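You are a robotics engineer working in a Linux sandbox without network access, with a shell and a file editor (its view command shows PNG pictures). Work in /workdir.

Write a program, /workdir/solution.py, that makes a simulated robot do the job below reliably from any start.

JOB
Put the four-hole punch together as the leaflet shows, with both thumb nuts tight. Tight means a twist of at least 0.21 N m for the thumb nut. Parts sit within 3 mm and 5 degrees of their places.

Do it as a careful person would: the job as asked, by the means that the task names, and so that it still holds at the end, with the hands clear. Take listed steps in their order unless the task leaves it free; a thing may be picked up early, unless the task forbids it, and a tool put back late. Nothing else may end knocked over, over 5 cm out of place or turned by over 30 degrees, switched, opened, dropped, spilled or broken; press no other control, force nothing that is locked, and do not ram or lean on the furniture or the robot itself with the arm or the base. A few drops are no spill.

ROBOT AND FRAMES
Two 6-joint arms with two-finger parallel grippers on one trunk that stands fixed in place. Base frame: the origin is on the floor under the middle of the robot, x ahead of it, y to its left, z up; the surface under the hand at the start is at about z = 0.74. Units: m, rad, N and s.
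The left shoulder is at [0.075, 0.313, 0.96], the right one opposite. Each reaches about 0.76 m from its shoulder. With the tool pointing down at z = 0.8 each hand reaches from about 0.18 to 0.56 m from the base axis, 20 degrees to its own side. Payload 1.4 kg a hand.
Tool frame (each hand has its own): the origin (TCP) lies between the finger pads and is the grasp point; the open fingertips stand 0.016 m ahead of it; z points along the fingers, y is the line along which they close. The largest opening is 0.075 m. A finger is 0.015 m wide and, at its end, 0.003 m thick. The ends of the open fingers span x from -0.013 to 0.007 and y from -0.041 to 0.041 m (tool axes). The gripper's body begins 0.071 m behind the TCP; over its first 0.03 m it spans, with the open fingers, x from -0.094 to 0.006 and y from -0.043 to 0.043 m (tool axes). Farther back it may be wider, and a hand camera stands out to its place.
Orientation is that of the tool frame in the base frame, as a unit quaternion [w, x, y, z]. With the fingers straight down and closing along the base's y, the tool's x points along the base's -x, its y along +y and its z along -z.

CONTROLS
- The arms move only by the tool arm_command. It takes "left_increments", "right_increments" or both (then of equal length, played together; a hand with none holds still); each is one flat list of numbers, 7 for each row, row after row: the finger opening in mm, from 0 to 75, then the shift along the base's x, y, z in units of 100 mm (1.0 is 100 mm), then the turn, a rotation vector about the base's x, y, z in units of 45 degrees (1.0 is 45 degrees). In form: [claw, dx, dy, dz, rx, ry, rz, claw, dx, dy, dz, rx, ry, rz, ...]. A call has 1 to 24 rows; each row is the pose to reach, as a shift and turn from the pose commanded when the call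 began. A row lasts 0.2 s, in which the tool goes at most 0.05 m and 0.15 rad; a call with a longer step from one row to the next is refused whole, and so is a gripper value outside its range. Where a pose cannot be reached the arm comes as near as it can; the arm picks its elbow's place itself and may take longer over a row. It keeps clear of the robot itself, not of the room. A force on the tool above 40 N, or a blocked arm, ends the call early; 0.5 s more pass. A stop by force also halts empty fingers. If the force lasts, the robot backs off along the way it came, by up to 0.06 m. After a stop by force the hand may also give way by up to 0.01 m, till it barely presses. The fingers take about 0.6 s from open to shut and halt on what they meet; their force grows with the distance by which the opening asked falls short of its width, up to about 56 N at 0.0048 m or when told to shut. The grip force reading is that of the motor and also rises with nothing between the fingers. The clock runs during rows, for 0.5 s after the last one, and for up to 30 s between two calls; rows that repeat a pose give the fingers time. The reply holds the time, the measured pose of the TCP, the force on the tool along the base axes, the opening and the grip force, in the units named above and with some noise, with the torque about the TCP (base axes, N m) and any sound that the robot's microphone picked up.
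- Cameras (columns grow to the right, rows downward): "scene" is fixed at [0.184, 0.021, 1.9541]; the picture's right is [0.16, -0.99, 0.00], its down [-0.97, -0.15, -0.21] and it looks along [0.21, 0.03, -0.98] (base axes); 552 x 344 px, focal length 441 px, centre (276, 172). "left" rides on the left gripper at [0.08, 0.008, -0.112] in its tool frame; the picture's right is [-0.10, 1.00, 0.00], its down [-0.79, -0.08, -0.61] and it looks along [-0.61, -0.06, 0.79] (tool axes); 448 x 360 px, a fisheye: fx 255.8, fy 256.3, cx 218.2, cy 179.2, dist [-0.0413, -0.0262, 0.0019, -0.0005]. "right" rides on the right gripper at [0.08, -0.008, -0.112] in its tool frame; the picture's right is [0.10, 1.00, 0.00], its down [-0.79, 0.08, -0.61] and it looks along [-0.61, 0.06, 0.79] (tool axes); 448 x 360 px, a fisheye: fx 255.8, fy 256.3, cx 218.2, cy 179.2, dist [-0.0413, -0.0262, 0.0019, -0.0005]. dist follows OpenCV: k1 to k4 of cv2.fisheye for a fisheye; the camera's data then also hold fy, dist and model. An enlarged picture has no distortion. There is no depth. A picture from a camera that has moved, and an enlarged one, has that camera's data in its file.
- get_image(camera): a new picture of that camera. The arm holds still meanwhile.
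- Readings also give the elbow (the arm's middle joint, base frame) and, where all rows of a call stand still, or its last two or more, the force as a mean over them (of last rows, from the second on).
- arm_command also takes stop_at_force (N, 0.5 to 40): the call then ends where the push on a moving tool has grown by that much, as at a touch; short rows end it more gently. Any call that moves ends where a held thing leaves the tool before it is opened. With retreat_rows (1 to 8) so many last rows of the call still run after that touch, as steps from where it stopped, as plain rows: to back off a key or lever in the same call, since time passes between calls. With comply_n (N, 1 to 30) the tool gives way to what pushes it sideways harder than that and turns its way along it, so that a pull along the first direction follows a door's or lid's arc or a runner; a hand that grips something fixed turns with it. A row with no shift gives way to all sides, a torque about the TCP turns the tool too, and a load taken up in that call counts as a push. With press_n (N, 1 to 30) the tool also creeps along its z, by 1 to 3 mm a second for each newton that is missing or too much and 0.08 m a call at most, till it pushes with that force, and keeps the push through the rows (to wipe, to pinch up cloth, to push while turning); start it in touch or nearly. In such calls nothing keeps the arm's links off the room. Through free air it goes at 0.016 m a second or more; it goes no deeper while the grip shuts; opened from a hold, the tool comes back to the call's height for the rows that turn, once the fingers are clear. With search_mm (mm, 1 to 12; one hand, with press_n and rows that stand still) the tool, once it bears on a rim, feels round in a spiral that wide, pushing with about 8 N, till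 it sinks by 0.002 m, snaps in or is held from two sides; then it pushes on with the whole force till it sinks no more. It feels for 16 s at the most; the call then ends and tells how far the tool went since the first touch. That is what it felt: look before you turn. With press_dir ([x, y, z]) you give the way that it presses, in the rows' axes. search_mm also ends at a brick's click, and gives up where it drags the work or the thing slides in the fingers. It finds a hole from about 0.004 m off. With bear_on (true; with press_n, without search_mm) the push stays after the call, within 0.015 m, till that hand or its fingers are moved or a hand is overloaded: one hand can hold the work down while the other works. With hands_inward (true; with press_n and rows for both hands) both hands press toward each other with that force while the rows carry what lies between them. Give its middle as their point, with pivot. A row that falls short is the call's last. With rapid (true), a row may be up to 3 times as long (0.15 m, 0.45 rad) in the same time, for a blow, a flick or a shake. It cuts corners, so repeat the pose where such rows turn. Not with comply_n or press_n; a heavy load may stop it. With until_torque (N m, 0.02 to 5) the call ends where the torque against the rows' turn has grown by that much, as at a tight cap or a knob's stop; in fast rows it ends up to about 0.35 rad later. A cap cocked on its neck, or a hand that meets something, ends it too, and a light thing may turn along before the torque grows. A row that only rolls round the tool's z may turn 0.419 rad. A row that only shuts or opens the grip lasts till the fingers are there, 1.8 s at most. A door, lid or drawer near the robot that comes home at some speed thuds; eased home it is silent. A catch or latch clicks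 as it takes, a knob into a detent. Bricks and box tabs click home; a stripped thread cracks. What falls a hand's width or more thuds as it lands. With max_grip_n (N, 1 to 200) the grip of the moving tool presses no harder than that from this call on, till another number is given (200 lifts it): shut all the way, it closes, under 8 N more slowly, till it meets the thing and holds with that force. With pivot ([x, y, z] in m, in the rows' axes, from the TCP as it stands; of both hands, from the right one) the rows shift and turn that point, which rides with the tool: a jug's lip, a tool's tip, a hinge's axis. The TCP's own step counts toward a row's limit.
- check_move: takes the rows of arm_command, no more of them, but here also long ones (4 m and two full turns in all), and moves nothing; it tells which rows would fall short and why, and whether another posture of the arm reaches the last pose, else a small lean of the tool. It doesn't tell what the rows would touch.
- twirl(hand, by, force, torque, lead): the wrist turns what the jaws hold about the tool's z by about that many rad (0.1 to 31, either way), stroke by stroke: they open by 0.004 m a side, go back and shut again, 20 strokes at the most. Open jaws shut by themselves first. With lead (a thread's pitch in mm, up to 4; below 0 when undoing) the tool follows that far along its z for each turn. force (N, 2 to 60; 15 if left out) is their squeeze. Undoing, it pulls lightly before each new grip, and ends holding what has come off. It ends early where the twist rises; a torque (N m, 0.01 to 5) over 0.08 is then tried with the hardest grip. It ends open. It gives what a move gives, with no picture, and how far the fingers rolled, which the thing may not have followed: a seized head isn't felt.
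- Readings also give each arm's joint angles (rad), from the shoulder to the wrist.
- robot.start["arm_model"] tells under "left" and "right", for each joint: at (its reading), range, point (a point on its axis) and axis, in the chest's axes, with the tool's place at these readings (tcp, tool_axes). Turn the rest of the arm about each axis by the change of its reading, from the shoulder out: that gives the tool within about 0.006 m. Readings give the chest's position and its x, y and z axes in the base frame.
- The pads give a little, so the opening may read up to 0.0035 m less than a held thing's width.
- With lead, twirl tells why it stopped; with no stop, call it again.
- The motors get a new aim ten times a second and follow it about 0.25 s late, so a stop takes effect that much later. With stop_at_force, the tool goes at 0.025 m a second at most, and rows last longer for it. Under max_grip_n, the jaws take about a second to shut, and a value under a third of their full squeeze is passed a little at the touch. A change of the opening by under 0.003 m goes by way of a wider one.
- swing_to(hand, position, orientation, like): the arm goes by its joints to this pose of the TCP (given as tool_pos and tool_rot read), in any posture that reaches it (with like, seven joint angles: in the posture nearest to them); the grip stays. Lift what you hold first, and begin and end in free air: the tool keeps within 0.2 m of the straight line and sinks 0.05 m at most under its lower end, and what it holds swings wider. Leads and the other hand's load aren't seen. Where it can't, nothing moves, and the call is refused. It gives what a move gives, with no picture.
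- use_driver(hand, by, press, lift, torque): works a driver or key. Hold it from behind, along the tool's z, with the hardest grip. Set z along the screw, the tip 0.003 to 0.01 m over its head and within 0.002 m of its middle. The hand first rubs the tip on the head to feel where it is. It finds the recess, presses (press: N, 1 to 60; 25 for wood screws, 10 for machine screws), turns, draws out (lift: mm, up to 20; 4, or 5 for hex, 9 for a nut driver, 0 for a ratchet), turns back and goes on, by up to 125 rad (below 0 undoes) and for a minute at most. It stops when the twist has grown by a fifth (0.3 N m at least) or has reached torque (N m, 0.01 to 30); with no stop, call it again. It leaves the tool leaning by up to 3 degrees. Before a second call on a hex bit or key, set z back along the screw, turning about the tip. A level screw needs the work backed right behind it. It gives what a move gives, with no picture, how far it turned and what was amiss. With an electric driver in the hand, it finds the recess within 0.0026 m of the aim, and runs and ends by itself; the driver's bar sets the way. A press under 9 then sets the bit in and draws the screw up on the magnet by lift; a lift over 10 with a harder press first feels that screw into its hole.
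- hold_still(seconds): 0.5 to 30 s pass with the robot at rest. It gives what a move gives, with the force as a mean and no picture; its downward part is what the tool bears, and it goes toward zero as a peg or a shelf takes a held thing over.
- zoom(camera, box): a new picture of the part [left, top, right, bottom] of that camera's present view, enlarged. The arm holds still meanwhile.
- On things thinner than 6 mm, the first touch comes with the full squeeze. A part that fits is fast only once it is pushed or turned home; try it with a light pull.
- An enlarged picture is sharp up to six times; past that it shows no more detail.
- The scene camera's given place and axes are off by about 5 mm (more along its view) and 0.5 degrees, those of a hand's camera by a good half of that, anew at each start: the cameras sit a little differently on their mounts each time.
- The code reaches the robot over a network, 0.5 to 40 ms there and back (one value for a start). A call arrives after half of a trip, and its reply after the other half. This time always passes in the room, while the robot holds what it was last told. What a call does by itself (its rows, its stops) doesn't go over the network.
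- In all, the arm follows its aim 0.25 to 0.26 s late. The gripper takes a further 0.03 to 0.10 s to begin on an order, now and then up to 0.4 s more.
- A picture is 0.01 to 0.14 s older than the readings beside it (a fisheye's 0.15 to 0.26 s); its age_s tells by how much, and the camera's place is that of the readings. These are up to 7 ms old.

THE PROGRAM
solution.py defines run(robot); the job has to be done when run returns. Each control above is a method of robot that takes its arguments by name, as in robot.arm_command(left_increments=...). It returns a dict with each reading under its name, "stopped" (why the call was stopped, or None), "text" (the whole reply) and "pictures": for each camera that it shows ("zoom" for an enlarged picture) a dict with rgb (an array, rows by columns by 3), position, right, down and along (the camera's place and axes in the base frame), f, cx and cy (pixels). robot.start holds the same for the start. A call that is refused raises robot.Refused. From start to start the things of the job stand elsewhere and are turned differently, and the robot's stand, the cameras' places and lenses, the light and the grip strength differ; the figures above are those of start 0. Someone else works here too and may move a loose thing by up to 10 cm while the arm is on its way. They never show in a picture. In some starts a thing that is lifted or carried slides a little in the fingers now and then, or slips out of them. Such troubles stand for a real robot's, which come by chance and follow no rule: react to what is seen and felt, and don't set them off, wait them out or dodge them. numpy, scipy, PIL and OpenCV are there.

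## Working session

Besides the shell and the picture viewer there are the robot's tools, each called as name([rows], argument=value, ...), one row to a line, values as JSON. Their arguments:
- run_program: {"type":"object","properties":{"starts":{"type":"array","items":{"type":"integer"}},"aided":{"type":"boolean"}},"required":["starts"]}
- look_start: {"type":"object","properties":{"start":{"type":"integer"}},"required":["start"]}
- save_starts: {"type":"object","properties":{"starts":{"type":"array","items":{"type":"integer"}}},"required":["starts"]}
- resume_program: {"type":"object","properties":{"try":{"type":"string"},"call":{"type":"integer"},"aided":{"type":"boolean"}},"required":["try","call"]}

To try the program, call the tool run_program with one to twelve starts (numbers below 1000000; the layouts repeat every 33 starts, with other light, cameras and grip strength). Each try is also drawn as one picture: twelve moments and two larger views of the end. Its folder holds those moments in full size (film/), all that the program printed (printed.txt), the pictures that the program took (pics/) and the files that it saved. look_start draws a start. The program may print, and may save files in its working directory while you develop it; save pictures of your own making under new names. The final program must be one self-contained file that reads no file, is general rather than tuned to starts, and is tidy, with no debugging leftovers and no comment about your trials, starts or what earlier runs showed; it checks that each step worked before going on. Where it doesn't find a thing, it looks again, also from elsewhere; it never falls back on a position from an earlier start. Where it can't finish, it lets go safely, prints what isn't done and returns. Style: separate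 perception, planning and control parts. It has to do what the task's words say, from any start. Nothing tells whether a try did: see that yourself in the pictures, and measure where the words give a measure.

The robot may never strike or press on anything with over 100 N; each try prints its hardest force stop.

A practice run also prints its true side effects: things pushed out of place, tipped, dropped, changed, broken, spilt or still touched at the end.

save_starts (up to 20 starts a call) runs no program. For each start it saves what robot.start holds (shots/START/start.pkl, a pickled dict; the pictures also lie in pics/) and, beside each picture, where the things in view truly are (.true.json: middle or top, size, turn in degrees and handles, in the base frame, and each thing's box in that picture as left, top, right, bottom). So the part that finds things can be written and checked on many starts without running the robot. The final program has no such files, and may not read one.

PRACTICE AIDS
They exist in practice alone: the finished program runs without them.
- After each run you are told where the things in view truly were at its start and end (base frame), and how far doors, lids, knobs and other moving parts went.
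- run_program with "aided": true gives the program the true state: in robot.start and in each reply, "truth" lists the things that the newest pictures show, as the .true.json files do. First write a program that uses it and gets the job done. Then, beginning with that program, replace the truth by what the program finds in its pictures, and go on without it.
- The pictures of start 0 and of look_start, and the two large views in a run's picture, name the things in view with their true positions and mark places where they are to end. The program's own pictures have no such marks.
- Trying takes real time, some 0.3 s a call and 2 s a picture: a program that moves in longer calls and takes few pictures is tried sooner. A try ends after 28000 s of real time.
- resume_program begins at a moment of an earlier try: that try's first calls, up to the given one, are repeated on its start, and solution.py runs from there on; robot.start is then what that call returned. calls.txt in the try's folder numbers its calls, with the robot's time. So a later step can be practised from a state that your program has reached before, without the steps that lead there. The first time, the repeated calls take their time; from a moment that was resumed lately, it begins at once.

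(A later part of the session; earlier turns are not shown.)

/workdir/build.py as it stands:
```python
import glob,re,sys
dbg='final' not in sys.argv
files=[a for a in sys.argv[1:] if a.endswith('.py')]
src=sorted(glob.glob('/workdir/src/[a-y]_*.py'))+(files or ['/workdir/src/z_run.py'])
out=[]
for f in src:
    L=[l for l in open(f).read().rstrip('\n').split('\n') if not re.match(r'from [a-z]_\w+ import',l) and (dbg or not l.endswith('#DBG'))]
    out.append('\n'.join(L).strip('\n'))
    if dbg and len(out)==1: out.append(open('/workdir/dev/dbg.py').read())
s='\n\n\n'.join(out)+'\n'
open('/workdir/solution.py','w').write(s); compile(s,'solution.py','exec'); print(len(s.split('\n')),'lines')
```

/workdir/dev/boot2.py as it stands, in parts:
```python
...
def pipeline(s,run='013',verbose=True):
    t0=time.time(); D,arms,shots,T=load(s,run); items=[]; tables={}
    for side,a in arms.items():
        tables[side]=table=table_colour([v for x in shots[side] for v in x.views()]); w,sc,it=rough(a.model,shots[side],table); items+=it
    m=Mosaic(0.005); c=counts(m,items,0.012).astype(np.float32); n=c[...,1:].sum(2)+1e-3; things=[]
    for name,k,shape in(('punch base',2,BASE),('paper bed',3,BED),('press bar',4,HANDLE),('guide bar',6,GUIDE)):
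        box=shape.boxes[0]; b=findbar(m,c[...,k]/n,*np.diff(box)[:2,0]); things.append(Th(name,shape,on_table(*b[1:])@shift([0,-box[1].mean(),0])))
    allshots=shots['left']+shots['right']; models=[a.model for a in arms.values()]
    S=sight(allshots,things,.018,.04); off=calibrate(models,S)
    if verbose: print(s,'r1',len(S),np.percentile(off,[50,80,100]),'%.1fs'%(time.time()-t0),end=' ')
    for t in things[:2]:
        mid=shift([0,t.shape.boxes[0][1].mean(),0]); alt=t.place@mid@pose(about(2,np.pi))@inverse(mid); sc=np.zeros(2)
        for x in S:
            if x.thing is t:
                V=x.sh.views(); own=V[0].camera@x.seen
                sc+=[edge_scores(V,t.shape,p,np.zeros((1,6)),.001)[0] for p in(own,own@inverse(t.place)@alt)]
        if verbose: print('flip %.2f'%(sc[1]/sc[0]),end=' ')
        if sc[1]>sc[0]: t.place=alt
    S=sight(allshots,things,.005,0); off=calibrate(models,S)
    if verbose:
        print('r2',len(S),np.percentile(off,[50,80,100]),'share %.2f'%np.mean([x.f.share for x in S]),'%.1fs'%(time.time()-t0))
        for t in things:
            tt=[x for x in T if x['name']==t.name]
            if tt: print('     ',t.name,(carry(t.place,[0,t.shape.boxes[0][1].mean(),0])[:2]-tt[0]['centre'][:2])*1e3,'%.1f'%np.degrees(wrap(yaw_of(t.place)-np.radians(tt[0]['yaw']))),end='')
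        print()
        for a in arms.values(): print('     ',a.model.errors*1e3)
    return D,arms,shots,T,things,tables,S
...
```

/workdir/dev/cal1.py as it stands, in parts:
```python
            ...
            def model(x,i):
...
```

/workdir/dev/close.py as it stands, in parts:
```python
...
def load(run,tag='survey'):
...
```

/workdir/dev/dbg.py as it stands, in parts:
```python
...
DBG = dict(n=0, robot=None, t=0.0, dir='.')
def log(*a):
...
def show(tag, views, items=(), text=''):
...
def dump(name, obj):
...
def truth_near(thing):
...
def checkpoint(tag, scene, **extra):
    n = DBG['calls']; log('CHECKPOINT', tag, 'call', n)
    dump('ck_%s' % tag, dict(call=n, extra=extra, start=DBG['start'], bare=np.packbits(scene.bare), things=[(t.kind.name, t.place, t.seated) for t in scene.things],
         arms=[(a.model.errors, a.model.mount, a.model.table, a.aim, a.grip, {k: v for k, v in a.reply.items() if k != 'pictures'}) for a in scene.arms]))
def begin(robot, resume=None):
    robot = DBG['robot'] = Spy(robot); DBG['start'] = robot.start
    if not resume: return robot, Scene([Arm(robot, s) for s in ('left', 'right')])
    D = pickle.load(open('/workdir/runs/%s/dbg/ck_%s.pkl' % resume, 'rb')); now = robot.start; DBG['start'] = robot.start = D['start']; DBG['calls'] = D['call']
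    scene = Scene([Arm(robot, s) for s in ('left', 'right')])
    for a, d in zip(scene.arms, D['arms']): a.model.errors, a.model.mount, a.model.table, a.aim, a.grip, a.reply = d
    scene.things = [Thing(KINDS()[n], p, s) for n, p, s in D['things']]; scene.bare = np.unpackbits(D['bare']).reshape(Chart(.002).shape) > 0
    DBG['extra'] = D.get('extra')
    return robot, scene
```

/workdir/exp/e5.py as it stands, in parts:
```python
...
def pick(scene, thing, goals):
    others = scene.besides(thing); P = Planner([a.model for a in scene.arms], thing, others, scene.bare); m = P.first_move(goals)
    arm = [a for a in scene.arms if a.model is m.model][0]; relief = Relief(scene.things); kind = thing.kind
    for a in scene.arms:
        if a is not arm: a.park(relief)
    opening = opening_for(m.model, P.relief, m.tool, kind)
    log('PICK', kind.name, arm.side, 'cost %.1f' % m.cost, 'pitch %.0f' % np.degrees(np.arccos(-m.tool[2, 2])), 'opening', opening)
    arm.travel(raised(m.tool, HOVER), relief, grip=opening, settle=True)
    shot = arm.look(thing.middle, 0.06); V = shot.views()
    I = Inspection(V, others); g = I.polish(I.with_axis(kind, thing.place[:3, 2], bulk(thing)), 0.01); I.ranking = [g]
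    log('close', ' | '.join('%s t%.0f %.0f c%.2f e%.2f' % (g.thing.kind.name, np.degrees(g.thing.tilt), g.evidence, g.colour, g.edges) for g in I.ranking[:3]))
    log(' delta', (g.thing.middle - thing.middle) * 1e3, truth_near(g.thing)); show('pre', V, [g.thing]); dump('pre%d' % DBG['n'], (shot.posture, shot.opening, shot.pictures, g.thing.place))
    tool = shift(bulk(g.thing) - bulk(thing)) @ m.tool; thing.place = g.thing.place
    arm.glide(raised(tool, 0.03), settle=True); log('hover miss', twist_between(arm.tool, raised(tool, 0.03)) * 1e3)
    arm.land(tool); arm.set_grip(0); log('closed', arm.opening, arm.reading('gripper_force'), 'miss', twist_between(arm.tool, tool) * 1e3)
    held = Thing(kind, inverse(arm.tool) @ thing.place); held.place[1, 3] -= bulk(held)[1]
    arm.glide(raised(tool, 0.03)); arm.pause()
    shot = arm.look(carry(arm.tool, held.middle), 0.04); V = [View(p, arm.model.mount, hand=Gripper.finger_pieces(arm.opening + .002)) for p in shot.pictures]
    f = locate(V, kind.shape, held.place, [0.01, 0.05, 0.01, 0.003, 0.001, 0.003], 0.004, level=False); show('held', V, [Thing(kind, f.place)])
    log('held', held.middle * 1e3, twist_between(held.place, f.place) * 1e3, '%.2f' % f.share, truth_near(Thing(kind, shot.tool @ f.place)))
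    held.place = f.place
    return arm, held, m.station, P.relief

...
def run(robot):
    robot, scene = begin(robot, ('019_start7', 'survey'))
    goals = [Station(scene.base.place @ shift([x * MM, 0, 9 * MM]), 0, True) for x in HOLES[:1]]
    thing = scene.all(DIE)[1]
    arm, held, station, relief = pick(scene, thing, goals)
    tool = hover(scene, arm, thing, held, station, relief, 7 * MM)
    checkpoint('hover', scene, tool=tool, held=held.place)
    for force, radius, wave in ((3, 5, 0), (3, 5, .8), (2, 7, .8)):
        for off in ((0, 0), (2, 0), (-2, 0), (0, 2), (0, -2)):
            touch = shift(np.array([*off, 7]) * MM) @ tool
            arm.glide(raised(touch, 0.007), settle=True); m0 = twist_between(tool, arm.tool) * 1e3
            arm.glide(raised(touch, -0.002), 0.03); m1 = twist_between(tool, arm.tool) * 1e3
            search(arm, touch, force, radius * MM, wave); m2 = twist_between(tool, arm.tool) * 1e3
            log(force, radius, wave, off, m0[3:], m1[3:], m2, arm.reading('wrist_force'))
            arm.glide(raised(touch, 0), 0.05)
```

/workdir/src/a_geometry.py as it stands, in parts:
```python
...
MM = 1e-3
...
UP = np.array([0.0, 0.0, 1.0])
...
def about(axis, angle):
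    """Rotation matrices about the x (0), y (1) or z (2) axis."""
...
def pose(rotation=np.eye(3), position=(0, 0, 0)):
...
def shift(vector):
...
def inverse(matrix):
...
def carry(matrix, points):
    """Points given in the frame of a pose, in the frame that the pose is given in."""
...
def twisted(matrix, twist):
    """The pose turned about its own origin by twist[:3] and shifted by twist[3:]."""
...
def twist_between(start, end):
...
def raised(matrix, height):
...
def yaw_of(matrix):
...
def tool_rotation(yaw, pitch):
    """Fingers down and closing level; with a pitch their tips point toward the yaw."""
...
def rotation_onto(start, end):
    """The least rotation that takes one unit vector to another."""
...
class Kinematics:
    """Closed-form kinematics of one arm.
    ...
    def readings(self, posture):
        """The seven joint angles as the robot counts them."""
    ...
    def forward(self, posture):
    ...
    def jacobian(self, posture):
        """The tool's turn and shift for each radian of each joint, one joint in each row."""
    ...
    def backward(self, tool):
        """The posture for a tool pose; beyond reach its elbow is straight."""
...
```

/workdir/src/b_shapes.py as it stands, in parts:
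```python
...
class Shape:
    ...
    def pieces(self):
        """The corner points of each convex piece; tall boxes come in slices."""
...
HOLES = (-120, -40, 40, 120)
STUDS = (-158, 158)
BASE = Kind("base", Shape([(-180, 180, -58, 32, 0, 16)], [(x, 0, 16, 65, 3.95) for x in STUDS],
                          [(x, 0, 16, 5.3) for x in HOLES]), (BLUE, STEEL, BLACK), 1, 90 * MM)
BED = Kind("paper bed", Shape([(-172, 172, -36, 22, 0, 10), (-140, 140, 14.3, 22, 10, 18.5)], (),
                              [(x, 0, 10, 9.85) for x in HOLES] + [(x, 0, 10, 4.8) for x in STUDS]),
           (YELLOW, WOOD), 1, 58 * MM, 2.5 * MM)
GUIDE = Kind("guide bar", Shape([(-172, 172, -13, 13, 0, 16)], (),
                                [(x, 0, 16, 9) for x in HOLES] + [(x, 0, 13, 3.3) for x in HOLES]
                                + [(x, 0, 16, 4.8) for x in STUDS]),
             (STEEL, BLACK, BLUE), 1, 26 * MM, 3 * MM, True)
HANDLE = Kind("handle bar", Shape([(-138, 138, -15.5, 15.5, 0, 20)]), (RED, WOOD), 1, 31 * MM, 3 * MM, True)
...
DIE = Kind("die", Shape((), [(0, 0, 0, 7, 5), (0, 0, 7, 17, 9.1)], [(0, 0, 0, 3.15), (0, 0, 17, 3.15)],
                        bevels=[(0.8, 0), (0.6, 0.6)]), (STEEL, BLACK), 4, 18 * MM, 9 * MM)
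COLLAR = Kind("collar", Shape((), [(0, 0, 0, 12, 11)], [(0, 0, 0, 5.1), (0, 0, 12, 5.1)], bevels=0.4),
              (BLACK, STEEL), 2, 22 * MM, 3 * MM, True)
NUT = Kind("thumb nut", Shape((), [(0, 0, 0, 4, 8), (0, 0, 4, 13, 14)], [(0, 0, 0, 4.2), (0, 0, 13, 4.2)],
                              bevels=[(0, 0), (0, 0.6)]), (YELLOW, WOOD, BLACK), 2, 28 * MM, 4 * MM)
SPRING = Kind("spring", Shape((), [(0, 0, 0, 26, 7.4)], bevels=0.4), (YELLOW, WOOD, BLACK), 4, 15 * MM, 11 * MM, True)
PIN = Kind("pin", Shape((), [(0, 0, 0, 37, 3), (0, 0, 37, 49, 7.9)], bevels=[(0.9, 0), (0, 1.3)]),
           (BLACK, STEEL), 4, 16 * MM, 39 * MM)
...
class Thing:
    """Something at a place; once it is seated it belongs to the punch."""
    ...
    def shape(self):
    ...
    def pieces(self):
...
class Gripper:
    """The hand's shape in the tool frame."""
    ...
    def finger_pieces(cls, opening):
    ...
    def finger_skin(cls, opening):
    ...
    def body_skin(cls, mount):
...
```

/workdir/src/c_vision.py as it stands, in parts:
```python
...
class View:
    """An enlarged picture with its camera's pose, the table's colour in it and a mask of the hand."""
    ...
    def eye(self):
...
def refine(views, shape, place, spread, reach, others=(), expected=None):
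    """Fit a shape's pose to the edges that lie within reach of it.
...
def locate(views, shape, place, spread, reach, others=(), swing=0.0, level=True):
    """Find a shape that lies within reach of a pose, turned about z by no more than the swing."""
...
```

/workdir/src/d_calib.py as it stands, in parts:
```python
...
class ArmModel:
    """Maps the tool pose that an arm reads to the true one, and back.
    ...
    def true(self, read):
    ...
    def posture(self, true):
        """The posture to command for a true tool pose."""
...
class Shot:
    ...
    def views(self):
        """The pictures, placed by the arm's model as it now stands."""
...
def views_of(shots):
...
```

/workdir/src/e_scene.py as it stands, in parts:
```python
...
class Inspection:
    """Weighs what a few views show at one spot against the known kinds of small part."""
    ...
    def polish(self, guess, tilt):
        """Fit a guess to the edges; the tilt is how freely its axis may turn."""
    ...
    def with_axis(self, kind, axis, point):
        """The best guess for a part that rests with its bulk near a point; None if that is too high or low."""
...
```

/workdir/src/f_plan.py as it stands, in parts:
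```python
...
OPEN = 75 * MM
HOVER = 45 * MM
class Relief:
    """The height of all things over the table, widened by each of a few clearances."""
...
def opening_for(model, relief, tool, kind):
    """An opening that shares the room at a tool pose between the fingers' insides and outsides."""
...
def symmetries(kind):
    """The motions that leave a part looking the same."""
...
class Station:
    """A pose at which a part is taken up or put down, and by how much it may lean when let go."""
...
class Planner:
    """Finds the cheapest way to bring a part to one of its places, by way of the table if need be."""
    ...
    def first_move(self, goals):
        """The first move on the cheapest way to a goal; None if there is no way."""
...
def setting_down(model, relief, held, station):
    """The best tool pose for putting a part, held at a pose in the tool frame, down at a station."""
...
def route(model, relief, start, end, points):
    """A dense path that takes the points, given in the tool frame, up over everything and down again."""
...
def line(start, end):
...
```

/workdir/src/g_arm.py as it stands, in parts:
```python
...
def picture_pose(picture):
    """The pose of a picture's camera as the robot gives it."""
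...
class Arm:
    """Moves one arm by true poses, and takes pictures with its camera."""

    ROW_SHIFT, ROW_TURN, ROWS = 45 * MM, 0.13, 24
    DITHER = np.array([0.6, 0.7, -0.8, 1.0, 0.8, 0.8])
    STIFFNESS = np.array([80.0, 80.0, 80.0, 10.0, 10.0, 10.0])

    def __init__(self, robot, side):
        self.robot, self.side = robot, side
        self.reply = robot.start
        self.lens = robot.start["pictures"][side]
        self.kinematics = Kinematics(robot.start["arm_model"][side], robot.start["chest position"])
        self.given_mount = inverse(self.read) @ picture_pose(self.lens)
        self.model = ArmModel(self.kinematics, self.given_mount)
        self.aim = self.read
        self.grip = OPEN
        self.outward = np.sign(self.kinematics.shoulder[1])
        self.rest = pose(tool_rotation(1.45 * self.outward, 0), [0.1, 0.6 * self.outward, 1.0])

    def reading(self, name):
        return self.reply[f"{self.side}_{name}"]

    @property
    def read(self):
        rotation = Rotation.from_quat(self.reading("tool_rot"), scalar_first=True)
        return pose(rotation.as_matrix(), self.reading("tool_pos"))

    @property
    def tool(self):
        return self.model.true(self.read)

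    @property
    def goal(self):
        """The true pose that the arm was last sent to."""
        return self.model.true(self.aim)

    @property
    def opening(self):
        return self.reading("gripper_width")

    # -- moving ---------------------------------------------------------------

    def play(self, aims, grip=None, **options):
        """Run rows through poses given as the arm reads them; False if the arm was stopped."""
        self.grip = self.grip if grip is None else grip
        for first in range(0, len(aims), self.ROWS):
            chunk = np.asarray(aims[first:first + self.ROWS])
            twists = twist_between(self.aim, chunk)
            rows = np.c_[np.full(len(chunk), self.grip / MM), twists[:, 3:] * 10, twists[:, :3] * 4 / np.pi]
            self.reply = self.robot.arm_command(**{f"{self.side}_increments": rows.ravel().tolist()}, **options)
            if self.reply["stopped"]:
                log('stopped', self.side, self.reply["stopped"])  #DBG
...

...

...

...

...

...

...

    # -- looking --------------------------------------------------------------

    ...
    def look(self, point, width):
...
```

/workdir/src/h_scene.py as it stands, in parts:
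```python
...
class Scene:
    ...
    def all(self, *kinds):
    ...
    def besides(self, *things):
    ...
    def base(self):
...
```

View /tmp/w/a.png

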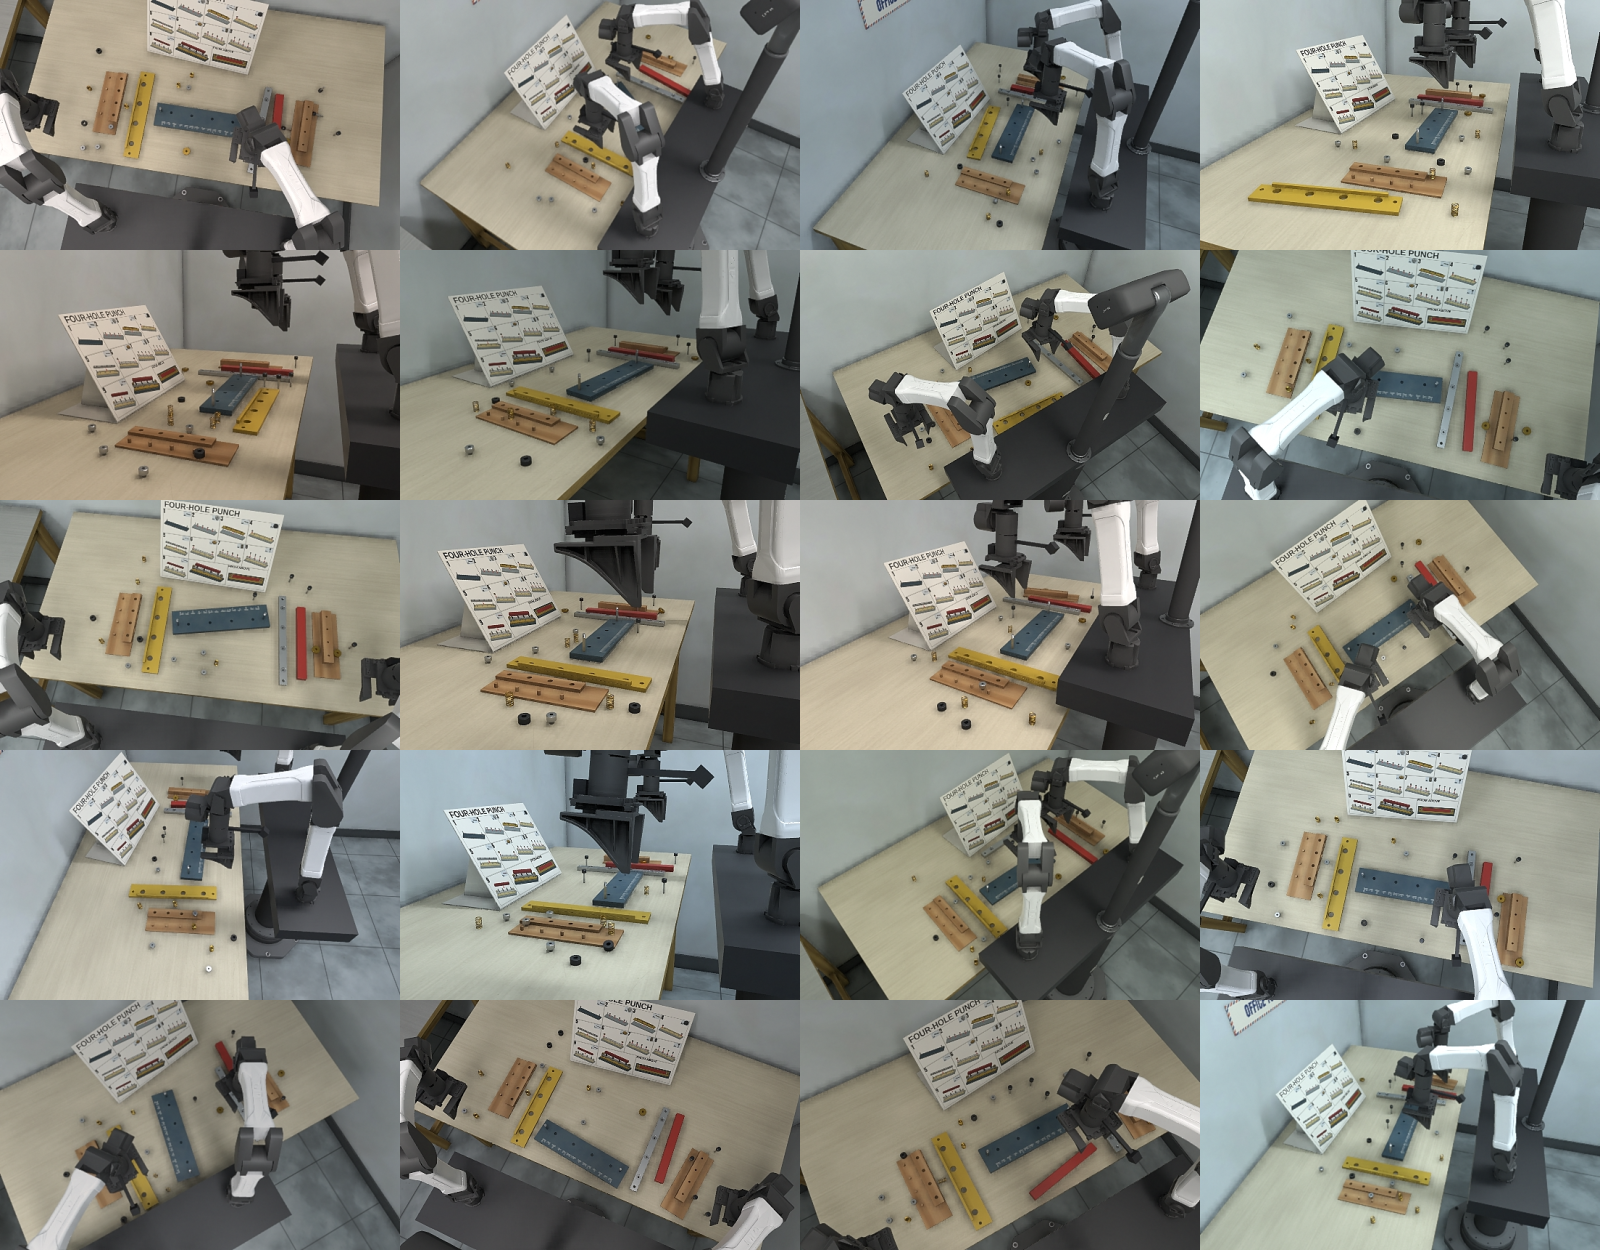

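```bash
cd /workdir; python3 - <<'EOF'
s=open('src/g_arm.py').read()
a=s.index('    ROW_SHIFT'); b=s.index('    # -- looking')
s=s[:a]+'''    ROW_SHIFT, ROW_TURN, ROWS = 45 * MM, 0.13, 24
    DITHER = np.array([0.6, 0.7, -0.8, 1.0, 0.8, 0.8])
    STIFFNESS = np.array([80.0, 80.0, 80.0, 10.0, 10.0, 10.0])

    def __init__(self, robot, side):
        self.robot, self.side = robot, side
        self.reply = robot.start
        self.lens = robot.start["pictures"][side]
        self.kinematics = Kinematics(robot.start["arm_model"][side], robot.start["chest position"])
        self.given_mount = inverse(self.read) @ picture_pose(self.lens)
        self.model = ArmModel(self.kinematics, self.given_mount)
        self.outward = np.sign(self.kinematics.shoulder[1])
        self.rest = pose(tool_rotation(1.45 * self.outward, 0), [0.1, 0.6 * self.outward, 1.0])
        self.aim, self.goal, self.grip = self.read, self.tool, OPEN
        self.burden, self.trim = 0.0, np.zeros(6)

    def reading(self, name):
        return self.reply[f"{self.side}_{name}"]

    @property
    def read(self):
        rotation = Rotation.from_quat(self.reading("tool_rot"), scalar_first=True)
        return pose(rotation.as_matrix(), self.reading("tool_pos"))

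    @property
    def tool(self):
        return self.model.true(self.read)

    @property
    def opening(self):
        return self.reading("gripper_width")

    # -- moving ---------------------------------------------------------------

    def aims(self, tools, force=0.0, rocking=0.0):
        """What to command so that the soft joints stand at true tool poses and press down with a force."""
        postures = self.model.posture(tools)
        give = self.kinematics.jacobian(postures)[..., 5] / self.STIFFNESS
        return self.kinematics.forward(postures + (self.burden - np.asarray(force))[..., None] * give
                                       + self.trim + np.multiply.outer(rocking, self.DITHER))

    def play(self, aims, goal, grip=None, **options):
        """Run rows through aims that lead to a true pose; False if the arm was stopped."""
        self.grip = self.grip if grip is None else grip
        for first in range(0, len(aims), self.ROWS):
            chunk = np.asarray(aims[first:first + self.ROWS])
            twists = twist_between(self.aim, chunk)
            rows = np.c_[np.full(len(chunk), self.grip / MM), twists[:, 3:] * 10, twists[:, :3] * 4 / np.pi]
            self.reply = self.robot.arm_command(**{f"{self.side}_increments": rows.ravel().tolist()}, **options)
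            if self.reply["stopped"]:
                log('stopped', self.side, self.reply["stopped"])  #DBG
                self.aim, self.goal = self.read, self.tool
                return False
            self.aim = chunk[-1]
        self.goal = goal
        return True

    def swing(self, goal):
        """Go by the joints to a true pose; this also tells the robot afresh where the aim is."""
        aim = self.aims(goal)
        quaternion = Rotation.from_matrix(aim[:3, :3]).as_quat(scalar_first=True)
        self.reply = self.robot.swing_to(hand=self.side, position=aim[:3, 3].tolist(), orientation=quaternion.tolist(),
                                         like=self.kinematics.readings(self.model.posture(goal)).tolist())
        self.aim, self.goal = aim, goal

    def paced(self, path, speed):
        """Rows along a dense path of aims that start and end gently."""
        path = np.concatenate([self.aim[None], path])
        twists = twist_between(path[:-1], path[1:])
        step = min(self.ROW_SHIFT, 0.2 * speed)
        cost = np.maximum(np.linalg.norm(twists[:, 3:], axis=1) / step,
                          np.linalg.norm(twists[:, :3], axis=1) / self.ROW_TURN)
        way = np.r_[0, np.cumsum(cost + 1e-9)]
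        pace = np.ones(int(np.ceil(way[-1])) + 1)
        pace[[0, -1]] = 0.5
        marks = np.cumsum(pace) / pace.sum() * way[-1]
        index = np.clip(np.searchsorted(way, marks) - 1, 0, len(twists) - 1)
        part = (marks - way[index]) / (way[index + 1] - way[index])
        return twisted(path[index], twists[index] * part[:, None])

    def follow(self, path, speed=0.15, grip=None, settle=False, force=0.0, **options):
        """Move along a dense path of true poses, and come to rest.

        To settle, every joint is rocked ever less about its aim, so that friction leaves it there.
        """
        rocking = 0.015 * np.repeat((-1.0) ** np.arange(8) * np.linspace(1, 0.25, 8), 2) if settle else [0.0]
        rows = [self.paced(self.aims(path, force), speed), self.aims(path[-1], force, np.r_[rocking, 0.0])]
        return self.play(np.concatenate(rows), path[-1], grip, **options)

    def glide(self, goal, speed=0.08, **options):
        """Move straight to a true pose."""
        return self.follow(line(self.goal, goal), speed, **options)

    def land(self, goal, speed=0.06):
        """Move straight to a true pose, then aim beyond it by what the joints' friction keeps back."""
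        arrived = self.glide(goal, speed)
        miss = twist_between(self.tool, goal)
        log('land miss', miss * 1e3)  #DBG
        if arrived and np.linalg.norm(miss[3:]) > 1.5 * MM:
            arrived = self.play([self.aims(twisted(goal, 0.7 * miss.clip(-0.005, 0.005)))] * 3, goal)
            log('land miss again', twist_between(self.tool, goal) * 1e3)  #DBG
        return arrived

    def travel(self, goal, relief, load=None, **options):
        """Go over everything on the table to a true pose; the load is a part at its pose in the tool frame."""
        points = [Gripper.finger_skin(OPEN), Gripper.body_skin(self.model.mount)]
        if load:
            points.append(carry(load.place, load.shape.skin))
        path = route(self.model, relief, self.goal, goal, np.vstack(points))
        return self.follow(path, 0.17 if load else 0.22, **options)

    def park(self, relief):
        if np.linalg.norm(self.goal[:3, 3] - self.rest[:3, 3]) > 0.08:
            self.travel(self.rest, relief)

    def pause(self, seconds=0.5):
        self.reply = self.robot.hold_still(seconds=seconds)

    def set_grip(self, grip, **options):
        return self.play([self.aim], self.goal, grip, **options)

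    def balance(self):
        """Make up for what a load still draws the settled joints off their aim."""
        miss = self.model.posture(self.goal) - self.kinematics.backward(self.read)
        log('balance', miss * 1e3, 'weight', self.burden + miss[1:4] * self.STIFFNESS[1:4] / self.kinematics.jacobian(self.model.posture(self.goal))[1:4, 5])  #DBG
        self.trim = self.trim + miss.clip(-0.05, 0.05)

    def feel(self, touch, pivot, force, radius, swing=0.0):
        """Rub a held part on its seat in a widening spiral, with a pulsing push, so that it drops in.

        The tool pose of the first touch is given; the part also swings about the upright through the pivot.
        """
        row = np.arange(self.ROWS)
        size = np.minimum((row + 1) / 21, (23 - row) / 3)
        shifts = radius * size[:, None] * about(2, row * 2 * np.pi / 7.3)[..., 0]
        turns = shift(pivot) @ pose(about(2, swing * size * np.sin(row * 2 * np.pi / 4.6))) @ shift(-pivot)
        forces = force * np.minimum(1, (row + 1) / 2) * (1 + 0.8 * np.cos(row * 2 * np.pi / 3) * (row < 22))
        return self.play(self.aims(shift(shifts) @ turns @ touch, forces), touch)

    def release(self, opening):
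        """Take all strain off the joints where they stand, and open the fingers."""
        self.burden, self.trim = 0.0, np.zeros(6)
        here = self.tool
        self.glide(here, 0.05)
        self.set_grip(opening)

'''+s[b:]
open('src/g_arm.py','w').write(s)
s=open('src/b_shapes.py').read()
s=s.replace('''    @property
    def bounds(self):
        return carry''','''    @property
    def bulk(self):
        """The middle of a bar, or of the thick piece of a small part."""
        return carry(self.place, self.shape.cylinders[-1, 2:4].mean() * UP) if self.kind.small else self.middle

    @property
    def bounds(self):
        return carry''')
open('src/b_shapes.py','w').write(s)
s=open('dev/dbg.py').read()
s=s.replace("a.aim, a.grip, {k","a.aim, a.grip, a.goal, a.burden, a.trim, {k")
s=s.replace("    for a, d in zip(scene.arms, D['arms']): a.model.errors, a.model.mount, a.model.table, a.aim, a.grip, a.reply = d\n","""    for a, d in zip(scene.arms, D['arms']):
        a.model.errors, a.model.mount, a.model.table, a.aim, a.grip = d[:5]; a.reply = d[-1]; a.goal = a.model.true(a.aim)
        if len(d) > 6: a.goal, a.burden, a.trim = d[5:8]
""")
open('dev/dbg.py','w').write(s)
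EOF
cat > exp/proto.py <<'EOF'
WEIGHT = {BED: 2.0, GUIDE: 3.0, HANDLE: 1.5}
def keep(tag, shots, **kw):
    dump('%s%04d' % (tag, DBG['n']), dict(shots=[(s.model.kinematics.shoulder[1] > 0, s.posture, s.opening, s.pictures) for s in shots], truth=DBG['robot'].truth, **kw))
def pick(scene, thing, goals):
    others = scene.besides(thing); P = Planner([a.model for a in scene.arms], thing, others, scene.bare); m = P.first_move(goals)
    arm = [a for a in scene.arms if a.model is m.model][0]; relief = Relief(scene.things); kind = thing.kind
    for a in scene.arms:
        if a is not arm: a.park(relief)
    opening = opening_for(m.model, P.relief, m.tool, kind)
    log('PICK', kind.name, arm.side, 'cost %.1f' % m.cost, 'pitch %.0f' % np.degrees(np.arccos(-m.tool[2, 2])), 'opening', opening, 'final', m.station.final)
    arm.travel(raised(m.tool, 0.1), relief, grip=OPEN); shots = [arm.look(thing.middle, 0.075 if kind.small else 0.4)]
    arm.glide(raised(m.tool, HOVER), 0.12); shots += [arm.look(thing.middle, 0.075 if kind.small else 0.3)]; V = views_of(shots)
    if kind.small:
        I = Inspection(V, others); g = I.polish(I.with_axis(kind, thing.place[:3, 2], thing.bulk), 0.01 if thing.tilt < .1 else .15)
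        f = refine(V, kind.shape, g.thing.place, [0.01] * 3 + [.01, .01, .002], MM, others); seen = Thing(kind, f.place); tool = shift(seen.bulk - thing.bulk) @ m.tool
    else:
        f = locate(V, kind.shape, thing.place, [.01, .01, .03, .01, .01, .003], 0.008, others, 0.02); seen = Thing(kind, f.place); tool = seen.place @ inverse(thing.place) @ m.tool
    log(' delta', twist_between(thing.place, f.place) * 1e3, 'share %.2f' % f.share, truth_near(seen)); show('pre', V, [seen]); keep('pre', shots, kind=kind.name, place=thing.place)
    thing.place = seen.place
    arm.glide(raised(tool, 0.025), settle=True, grip=opening)
    arm.land(tool); arm.set_grip(0); log('closed', arm.opening, arm.reading('gripper_force'), 'miss', twist_between(arm.tool, tool) * 1e3)
    held = Thing(kind, inverse(arm.tool) @ thing.place); held.place[1, 3] -= held.bulk[1]
    arm.burden = WEIGHT.get(kind, 0.0)
    arm.glide(raised(tool, 0.03))
    return arm, held, m.station, P.relief
def in_hand(arm, held):
    kind = held.kind
    shot = arm.look(carry(arm.tool, held.middle), (0.065 if kind is PIN else 0.045) if kind.small else 0.3)
    V = [View(p, arm.model.mount, hand=Gripper.finger_pieces(arm.opening + .002) + Gripper.BODY.pieces[:1]) for p in shot.pictures]
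    f = locate(V, kind.shape, held.place, [0.01, 0.05, 0.02, 0.003, 0.001, 0.003], 0.004, level=False); show('held', V, [Thing(kind, f.place)]); keep('held', [shot], kind=kind.name, place=held.place)
    log('held', held.middle * 1e3, twist_between(held.place, f.place) * 1e3, '%.2f' % f.share, truth_near(Thing(kind, shot.tool @ f.place)))
    held.place = f.place
def hover(scene, arm, held, station, relief, depth, ref):
    kind = held.kind; tool = setting_down(arm.model, relief, held, station)
    side = shift(np.zeros(3) if kind.small else -0.035 * ref.place[:3, 1])
    arm.travel(side @ raised(tool, depth + 0.02), relief, held, settle=not kind.small)
    if not kind.small: arm.balance()
    in_hand(arm, held)
    shot = arm.look(station.place[:3, 3] + depth * UP * kind.small, 0.16 if kind.small else 0.4); V = shot.views(); H = Thing(kind, shot.tool @ held.place)
    occ = [H] + [t for t in scene.things if (t.seated or t.kind is BASE) and t is not ref]
    f = locate(V, ref.shape, ref.place, [0.005, 0.005, 0.01, .005, .005, 0.002], 0.006, occ); show('ref', V, [Thing(ref.kind, f.place)] + occ); keep('ref', [shot], kind=kind.name, place=ref.place, held=held.place)
    seat = f.place @ inverse(ref.place) @ station.place
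    log('ref fit', twist_between(ref.place, f.place) * 1e3, 'at seat', twist_between(station.place, seat) * 1e3, '%.2f' % f.share, 'sd', np.sqrt(np.diag(np.linalg.inv(f.information + 1e-3 * np.eye(6)))) * 1e3)
    now = tool @ held.place
    if kind.small: place = pose(rotation_onto(now[:3, 2] * np.sign(now[2, 2]), UP) @ now[:3, :3], seat[:3, 3] + (now[2, 2] < 0) * kind.shape.height * UP)
    else: place = min(seat @ symmetries(kind), key=lambda p: np.abs(twist_between(p, now)).sum())
    tool = place @ inverse(held.place); log('seat pitch %.0f' % np.degrees(np.arccos(-tool[2, 2])), 'posture', np.degrees(arm.model.posture(tool)))
    return tool, seat
def rel(arm, tool, held):
    place = tool @ held.place; t = twist_between(place, arm.tool @ held.place); R = place[:3, :3] if not held.kind.small else about(2, yaw_of(tool) + np.pi)
    return np.r_[t[:3] @ R, t[3:] @ R] * 1e3
def insert(arm, held, tool, depth, off=np.zeros(6)):
    touch = raised(twisted(tool, off), depth); pivot = carry(touch, held.middle); bar = not held.kind.small
    arm.glide(raised(touch, 0.008), settle=True); log(' settled', rel(arm, tool, held))
    arm.glide(raised(touch, -0.002), 0.03); log(' down   ', rel(arm, tool, held))
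    for k in range(3):
        arm.feel(touch, pivot, 2.0, 0.007 if not bar else 0.005, 0.035 * bar); log(' felt   ', rel(arm, tool, held), arm.reading('wrist_force'))
        here = arm.tool; deeper = shift(here[:3, 3] - touch[:3, 3] - 0.005 * UP) @ touch
        arm.glide(deeper, 0.03, force=2.0); log(' pushed ', rel(arm, tool, held), arm.reading('wrist_force'))
        if touch[2, 3] - arm.tool[2, 3] > min(depth - 0.001, 0.007): return True
        arm.glide(touch, 0.03)
    return False
def finish(scene, arm, thing, held, tool, seat, relief):
    here = arm.tool; down = shift(np.r_[here[:2, 3] - tool[:2, 3], -0.002]) @ tool
    arm.glide(down, 0.04, force=1.5); log(' home   ', rel(arm, tool, held), arm.reading('wrist_force'))
    if thing.kind is NUT: return
    arm.release(opening_for(arm.model, relief, tool, thing.kind)); log(' opened ', rel(arm, tool, held))
    arm.glide(raised(arm.goal, 0.045))
    shot = arm.look(carry(seat, thing.shape.middle), 0.06 if thing.kind.small else 0.3); show('done', shot.views(), [Thing(thing.kind, seat)]); keep('done', [shot], kind=thing.kind.name, place=seat); log(truth_near(Thing(thing.kind, seat)))
STEPS = {DIE: (HOLES, 9, 7), BED: ([0], 16, 49), COLLAR: (STUDS, 26, 39), GUIDE: ([0], 38, 27), NUT: (STUDS, 54, 11), SPRING: (HOLES, 51, 3), PIN: (HOLES, 40, 37), HANDLE: ([0], 82, 7)}
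def step(scene, kind, count=9):
    xs, z, depth = STEPS[kind]; depth *= MM
    for thing in [t for t in scene.all(kind) if not t.seated][:count]:
        goals = [Station(scene.base.place @ shift([x * MM, 0, z * MM]), 0, True) for x in xs]
        goals = [g for g in goals if not any(t.seated and np.linalg.norm(t.place[:3, 3] - g.place[:3, 3]) < .01 for t in scene.all(kind))]
        while True:
            arm, held, station, relief = pick(scene, thing, goals)
            if station.final: break
            tool = setting_down(arm.model, relief, held, station); arm.travel(raised(tool, 0.02), relief, held); arm.glide(raised(tool, -0.004), 0.04)
            thing.place = station.place; arm.release(opening_for(arm.model, relief, tool, kind)); arm.glide(raised(arm.goal, 0.05))
        ref = scene.all(GUIDE)[0] if kind in (SPRING, PIN, HANDLE) else scene.base
        tool, seat = hover(scene, arm, held, station, relief, depth, ref)
        if kind is PIN: arm.glide(raised(tool, depth + 0.005)); depth_ = 0.011
        else: depth_ = depth
        if kind is NUT: return arm, thing, held, tool, seat, relief, station
        if not insert(arm, held, tool, depth_): log('FAILED'); checkpoint('failed', scene); raise SystemExit
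        finish(scene, arm, thing, held, tool, seat, relief)
        thing.place, thing.seated = station.place, True
    checkpoint(kind.name.replace(' ', '_'), scene)
EOF
cat exp/proto.py > exp/e6.py; cat >> exp/e6.py <<'EOF'
def run(robot):
    robot, scene = begin(robot, ('019_start7', 'survey'))
    try:
        for kind in (DIE, BED, COLLAR, GUIDE): step(scene, kind)
    except SystemExit: pass
EOF
python3 build.py exp/e6.py
```

```text
1951 lines
```

resume_program(try="019_start7", call=108, aided=true)

```text
start 7: the program ran to its end; ended at 365 s after 154 calls; force stops 0; side effects: hp collar0 is still touched; picture: runs/025_start7/film.png
truly, at the start (base frame, m): punch base middle [0.486, 0.045, 0.773], turned -83.0 degrees; punch die middle [0.595, 0.223, 0.748], turned -70.0 degrees; return spring middle [0.511, 0.542, 0.753], turned 135.0 degrees; punch pin middle [0.762, -0.244, 0.764], turned 107.0 degrees; punch die middle [0.616, 0.051, 0.748], turned -55.0 degrees; return spring middle [0.369, 0.151, 0.753], turned 57.0 degrees; punch pin middle [0.717, -0.323, 0.764], turned -98.0 degrees; punch die middle [0.651, 0.466, 0.748], turned 56.0 degrees; return spring middle [0.388, 0.381, 0.759], turned -149.0 degrees; punch pin middle [0.66, -0.336, 0.764], turned -76.0 degrees; punch die middle [0.401, 0.552, 0.748], turned 179.0 degrees; return spring middle [0.503, 0.347, 0.753], turned -125.0 degrees; punch pin middle [0.399, -0.399, 0.77], turned 74.0 degrees; spacer collar middle [0.306, 0.378, 0.746], turned 159.0 degrees; spacer collar middle [0.305, 0.115, 0.746], turned -9.0 degrees; paper bed middle [0.485, 0.287, 0.749], turned 1.0 degrees
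truly, at the end (base frame, m): punch base middle [0.486, 0.045, 0.773], turned -83.0 degrees; return spring middle [0.511, 0.542, 0.753], turned 135.0 degrees; punch pin middle [0.762, -0.244, 0.764], turned 107.0 degrees; punch die middle [0.484, 0.166, 0.759], turned -19.0 degrees; punch pin middle [0.717, -0.323, 0.764], turned -98.0 degrees; punch die middle [0.514, -0.072, 0.759], turned 8.0 degrees; return spring middle [0.388, 0.381, 0.759], turned -149.0 degrees; punch pin middle [0.66, -0.336, 0.764], turned -76.0 degrees; punch die middle [0.504, 0.008, 0.759], turned 108.0 degrees; return spring middle [0.503, 0.347, 0.753], turned -125.0 degrees; punch pin middle [0.399, -0.399, 0.77], turned 74.0 degrees; spacer collar middle [0.516, -0.114, 0.813], turned -10.0 degrees; spacer collar middle [0.479, 0.204, 0.774], turned 17.0 degrees; paper bed middle [0.492, 0.047, 0.767], turned -83.0 degrees; guide bar middle [0.491, -0.169, 0.748], turned 0.0 degrees; press bar middle [0.465, -0.243, 0.751], turned -173.0 degrees
```

```bash
cd /workdir; grep -v "land miss" runs/025_start7/log.txt | cut -c12-190
```

```text
 108 PICK die left cost 0.9 pitch 22 opening 0.033 final True
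 112  delta [ 3.3  1.7 -0.   2.8 -1.  -3.9] share 0.85 truth [595. 223. 748.] tilt 0 yaw -70.0 err [ 2.  -5.7 -3.4]
 116 closed 0.0165 58.9 miss [ 1.6  5.9  0.3 -1.4  0.1  0.5]
 119 held [ 4.7  0.  16.6] [-0.2 14.1  0.3  0.6 -0.  -0.9] 0.94 truth [495.  88. 791.] tilt 0 yaw -81.0 err [-0.3 -7.8 -1.6]
 120 ref fit [-2.1 -1.7 -0.2 -0.1 -3.  -0.2] at seat [-2.1 -1.7 -0.2 -0.1 -3.  -0.3] 0.90 sd [1.2 3.  1.  0.1 0.1 0.2]
 120 seat pitch 24 posture [-28.5  41.8  81.5  12.8   2.5   3.1]
 121  settled [-2.   6.8 -1.3 -2.  -1.  13.6]
 122  down    [-0.8  0.7 -1.6  0.4 -0.9  8.6]
 123  felt    [ 5.8 10.2 -2.1 -1.4 -0.   0.9] [1.5, 0.8, 1.2]
 124  pushed  [ 3.6  7.8 -0.4 -1.   0.9 -0.9] [0.7, -1.1, 5.1]
 125  home    [ 4.7  1.6 -0.7 -1.3  1.4 -0.5] [-0.1, 0.3, 2.8]
 127  opened  [ 6.8  2.  -0.4 -1.   1.   0.3]
 129 truth [494.  87. 759.] tilt 0 yaw -81.0 err [ 0.4 -8.4 -1.8]
 129 PICK die left cost 1.1 pitch 38 opening 0.033 final True
 133  delta [ 6.8  1.3 -0.   1.8  0.2 -3. ] share 0.90 truth [616.  51. 748.] tilt 0 yaw -55.0 err [ 1.6 -6.5 -2.9]
 137 closed 0.0163 59.8 miss [ 3.4  0.1  0.7 -0.1 -0.  -1.7]
 140 held [ 7.  0. 18.] [ 1.5  9.5 -4.6  1.2 -0.1 -0.2] 0.96 truth [484. 167. 789.] tilt 1 yaw -20.0 err [-0.  -7.3 -2. ]
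 141 ref fit [-0.3  3.3  1.5  0.2 -1.9 -0.3] at seat [-0.3  3.3  1.5  0.1 -1.9 -0.3] 0.93 sd [2.3 1.6 2.2 0.3 0.1 0.3]
 141 seat pitch 38 posture [-25.   29.9 107.2  -9.3  22.7  29.6]
 142  settled [ 2.4  3.5  0.1 -0.7  1.9 14.3]
 143  down    [ 2.5  3.4  0.1 -0.3  1.2  6.1]
 144  felt    [ 5.   9.1  2.8 -1.4 -0.3  4.8] [3.5, 0.7, -0.5]
 145  pushed  [ 3.2  4.8  0.2 -1.8 -0.6 -0.2] [0.5, -0.5, 0.9]
 146  home    [ 2.7  4.8  2.1 -1.9 -0.7 -0.7] [0.2, 0.2, -0.1]
 148  opened  [ 0.6  5.2  1.5 -1.3 -0.4 -0.1]
 150 truth [484. 166. 759.] tilt 0 yaw -19.0 err [ 0.9 -7.  -1.8]
 150 PICK die left cost 0.9 pitch 30 opening 0.033 final True
 154  delta [ 8.9  5.  -0.   0.5  1.4 -2. ] share 0.89 truth [401. 552. 748.] tilt 0 yaw 179.0 err [ 2.  -2.6 -1.3]
 158 closed 0.016 59.0 miss [-1.6  6.2  2.6 -0.9 -0.4 -0.7]
 161 held [ 6.1  0.  17.4] [ 0.1  9.5 -0.3  1.4  0.1 -1.1] 0.94 truth [505.  11. 791.] tilt 0 yaw 109.0 err [-1.4 -8.1 -1.8]
 162 ref fit [-5.1  4.4  0.3 -0.7 -3.2  0.2] at seat [-5.1  4.4  0.3 -0.7 -3.2  0.4] 0.82 sd [1.5 3.5 1.  0.2 0.3 0.2]
 162 seat pitch 31 posture [-35.4  46.4  74.5   8.    0.   -1.3]
 163  settled [-0.6  5.5  2.1 -0.6  0.  15.4]
 164  down    [-1.  -1.3  3.3  0.6 -0.3  8. ]
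 165  felt    [ 8.7  8.7  4.7 -1.8  1.8 -0.4] [1.7, -1.7, 0.1]
 166  pushed  [ 5.1  5.   5.3 -1.3  1.7 -1.8] [1.1, -0.7, 5.8]
 167  home    [ 5.1  5.   5.3 -1.6  1.7 -1.4] [0.2, 0.4, 0.7]
 169  opened  [ 7.2  3.6  7.6 -1.2  1.8 -0.1]
 171 truth [504.   8. 759.] tilt 0 yaw 108.0 err [-0.4 -9.  -1.1]
 171 PICK die left cost 1.3 pitch 38 opening 0.033 final True
 175  delta [12.3  6.8 -0.   0.8  0.1 -2.4] share 0.82 truth [651. 466. 748.] tilt 0 yaw 56.0 err [ 2.9 -3.9 -3.5]
 179 closed 0.0163 58.8 miss [-2.3  3.9 -1.5 -0.6 -0.4 -2.1]
 182 held [ 7.7  0.  17.9] [ 1.5  8.  -4.7  1.4 -0.  -0.6] 0.95 truth [513. -71. 790.] tilt 0 yaw 9.0 err [-0.6 -7.4 -1.5]
 183 ref fit [-3.8  6.2  3.1 -0.7 -2.6  0.3] at seat [-3.8  6.2  3.1 -0.2 -2.5  0.6] 0.93 sd [2.8 3.  2.  0.3 0.3 0.4]
 183 seat pitch 38 posture [-42.3  52.9  64.8   3.7   4.7   4.1]
 184  settled [-3.   2.7 -2.5 -0.5 -1.1 16.4]
 185  down    [-3.   2.6 -2.5 -0.7 -1.2  8.6]
 186  felt    [-0.4  3.9  2.8  0.6 -0.9  5.8] [0.9, -2.0, 2.4]
 187  pushed  [ 0.4  3.4  0.3  0.5 -1.5  4.9] [0.0, 0.0, 3.4]
 189  felt    [ 3.3 13.5  2.6 -1.4 -0.2 -0.5] [1.8, -2.3, 0.6]
 190  pushed  [ 1.4  4.4  3.3 -0.  -0.3 -1.9] [2.2, -2.1, 4.3]
 191  home    [ 1.4 -2.2  2.6 -0.2 -0.4 -1.3] [-0.7, -0.1, 1.9]
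 193  opened  [ 4.  -2.2  0.7 -0.1 -0.3 -0.5]
 195 truth [514. -72. 759.] tilt 0 yaw 8.0 err [-0.2 -7.8 -0.9]
 195 CHECKPOINT die call 195
 195 PICK paper bed left cost 0.9 pitch 23 opening 0.073 final True
 199  delta [10.6 -1.2  4.   1.   0.1 -2.8] share 0.90 truth [485. 287. 749.] tilt 0 yaw 1.0 err [ 1.1 -4.5 -2.7]
 203 closed 0.0576 58.7 miss [ 4.7  0.7  1.9  0.1  0.3 -0.6]
 206 balance [ 0.2  0.4 -5.1  8.3 -1.2 -0.6] weight [1.9 3.4 0.6]
 207 held [ 0.9  0.  11.4] [ 0.7  1.7  2.1 -0.  -0.2  0.6] 0.85 truth [456.  42. 834.] tilt 1 yaw -83.0 err [ 1.1 -6.7 -0.6]
 208 ref fit [-0.6 -0.1  5.6  1.4 -0.1  0.1] at seat [-0.6 -0.1  5.6  1.4 -0.1  0.1] 0.99 sd [ 9948.3 19137.8  4847.7  6883.8 21401.5  9510.2]
 208 seat pitch 23 posture [-29.9  49.2  65.7  30.9 -17.5 -52.5]
 209  settled [ 0.5  1.1 -1.   0.9  0.4 56.2]
 210  down    [ 4.5 -0.7 -0.3  0.5  1.3 52. ]
 211  felt    [-7.2 10.4 -2.8 -0.8 -0.1 42.6] [2.2, -1.2, -1.8]
 212  pushed  [-6.1  2.9 -3.7 -0.3 -0.3 36.8] [0.2, -0.7, -0.2]
 213  home    [10.  -3.  -6.4  0.6  0.7 12.9] [-1.5, 1.0, 3.6]
 215  opened  [ 9.1 -1.2 -8.2  0.3 -0.6 12.7]
 217 truth [492.  46. 782.] tilt 5 yaw -83.0 err [  1.9  -5.2 -16.7]
 217 CHECKPOINT paper_bed call 217
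 217 PICK collar left cost 1.8 pitch 15 opening 0.037 final True
 221  delta [ 6.6  5.2  0.   1.  -2.9 -2.5] share 0.84 truth [305. 115. 746.] tilt 0 yaw -9.0 err [ 0.7 -7.1  0.2]
 225 closed 0.0203 58.6 miss [-2.3  0.1  1.5  0.3 -0.3  0.4]
 228 held [ 0.8 -0.  13.9] [ 0.8 -4.7 -0.9 -1.4 -0.1  2.8] 0.93 truth [479. 205. 831.] tilt 1 yaw 16.0 err [ 1.5 -6.6 -2.2]
 229 ref fit [ 1.4 -0.1  1.4  0.9 -0.8 -1.4] at seat [ 1.4 -0.1  1.4  0.7 -0.8 -1.2] 0.82 sd [5.2 5.9 1.7 0.3 0.2 1.4]
 229 seat pitch 15 posture [-14.2  35.4  88.   21.4   1.4   1.1]
 230  settled [-2.5  4.7  2.9 -0.7 -1.3 47.9]
 231  down    [-4.2 -1.7  2.5  1.  -0.7 40.5]
 232  felt    [ 5.1  9.2  3.5 -0.5  0.1 34.4] [1.6, 0.1, -0.8]
 233  pushed  [ 4.1  0.8  1.1 -0.5 -0.4 29.1] [0.0, -0.5, 1.5]
 234  home    [ 6.1 -1.2  1.3  0.1  0.4 -0.5] [0.8, -0.3, 2.9]
 236  opened  [ 6.4 -3.1 -0.7 -0.5  0.7 -0.3]
 238 truth [479. 204. 774.] tilt 0 yaw 17.0 err [ 1.9 -6.2 -3.2]
 238 PICK collar left cost 2.7 pitch 45 opening 0.037 final True
 242  delta [ 8.1  6.8  0.   1.7  1.2 -1.7] share 0.60 truth [306. 378. 746.] tilt 0 yaw 159.0 err [ 1.1 -2.1 -1.6]
 246 closed 0.0198 59.5 miss [ 2.1 -3.5 -0.1  0.6  0.2  0.4]
 250 held [ 3.9  0.  13.3] [ 0.7 -0.9 -2.8  3.3 -0.1 -1.2] 0.99 truth [ 519. -102.  836.] tilt 1 yaw -9.0 err [-0.3 -8.6 -2.4]
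 251 ref fit [-3.4  3.8 -2.6  0.7 -4.8 -0.2] at seat [-3.4  3.8 -2.6  0.4 -4.7  0.3] 0.88 sd [6.4 3.9 3.1 0.4 0.7 0.8]
 251 seat pitch 44 posture [-38.3  62.6  44.8  17.4 -29.  -37.1]
 252  settled [-4.7  2.6  0.4  0.4 -0.9 45.8]
 253  down    [-0.5 -2.1  0.6  1.4 -0.3 41. ]
 254  felt    [-4.9  2.4  1.8  2.4 -1.5 37.5] [5.8, -4.1, 1.4]
 255  pushed  [-3.3 -2.1  1.   3.  -2.  36.8] [3.7, -3.7, 3.4]
 257  felt    [-6.9  9.1 -0.8  0.7 -0.4 37.4] [2.2, -3.4, 2.7]
 258  pushed  [ 1.4  1.9  1.   1.5 -1.  36.3] [0.3, -0.2, 3.8]
 260  felt    [-5.3  1.1 -2.7  0.6 -0.5 37.9] [3.8, -2.2, 1.2]
 261  pushed  [-3.4 -0.8 -3.5  1.  -1.4 36.5] [1.0, -1.1, 3.6]
 262 FAILED
 262 CHECKPOINT failed call 262
```

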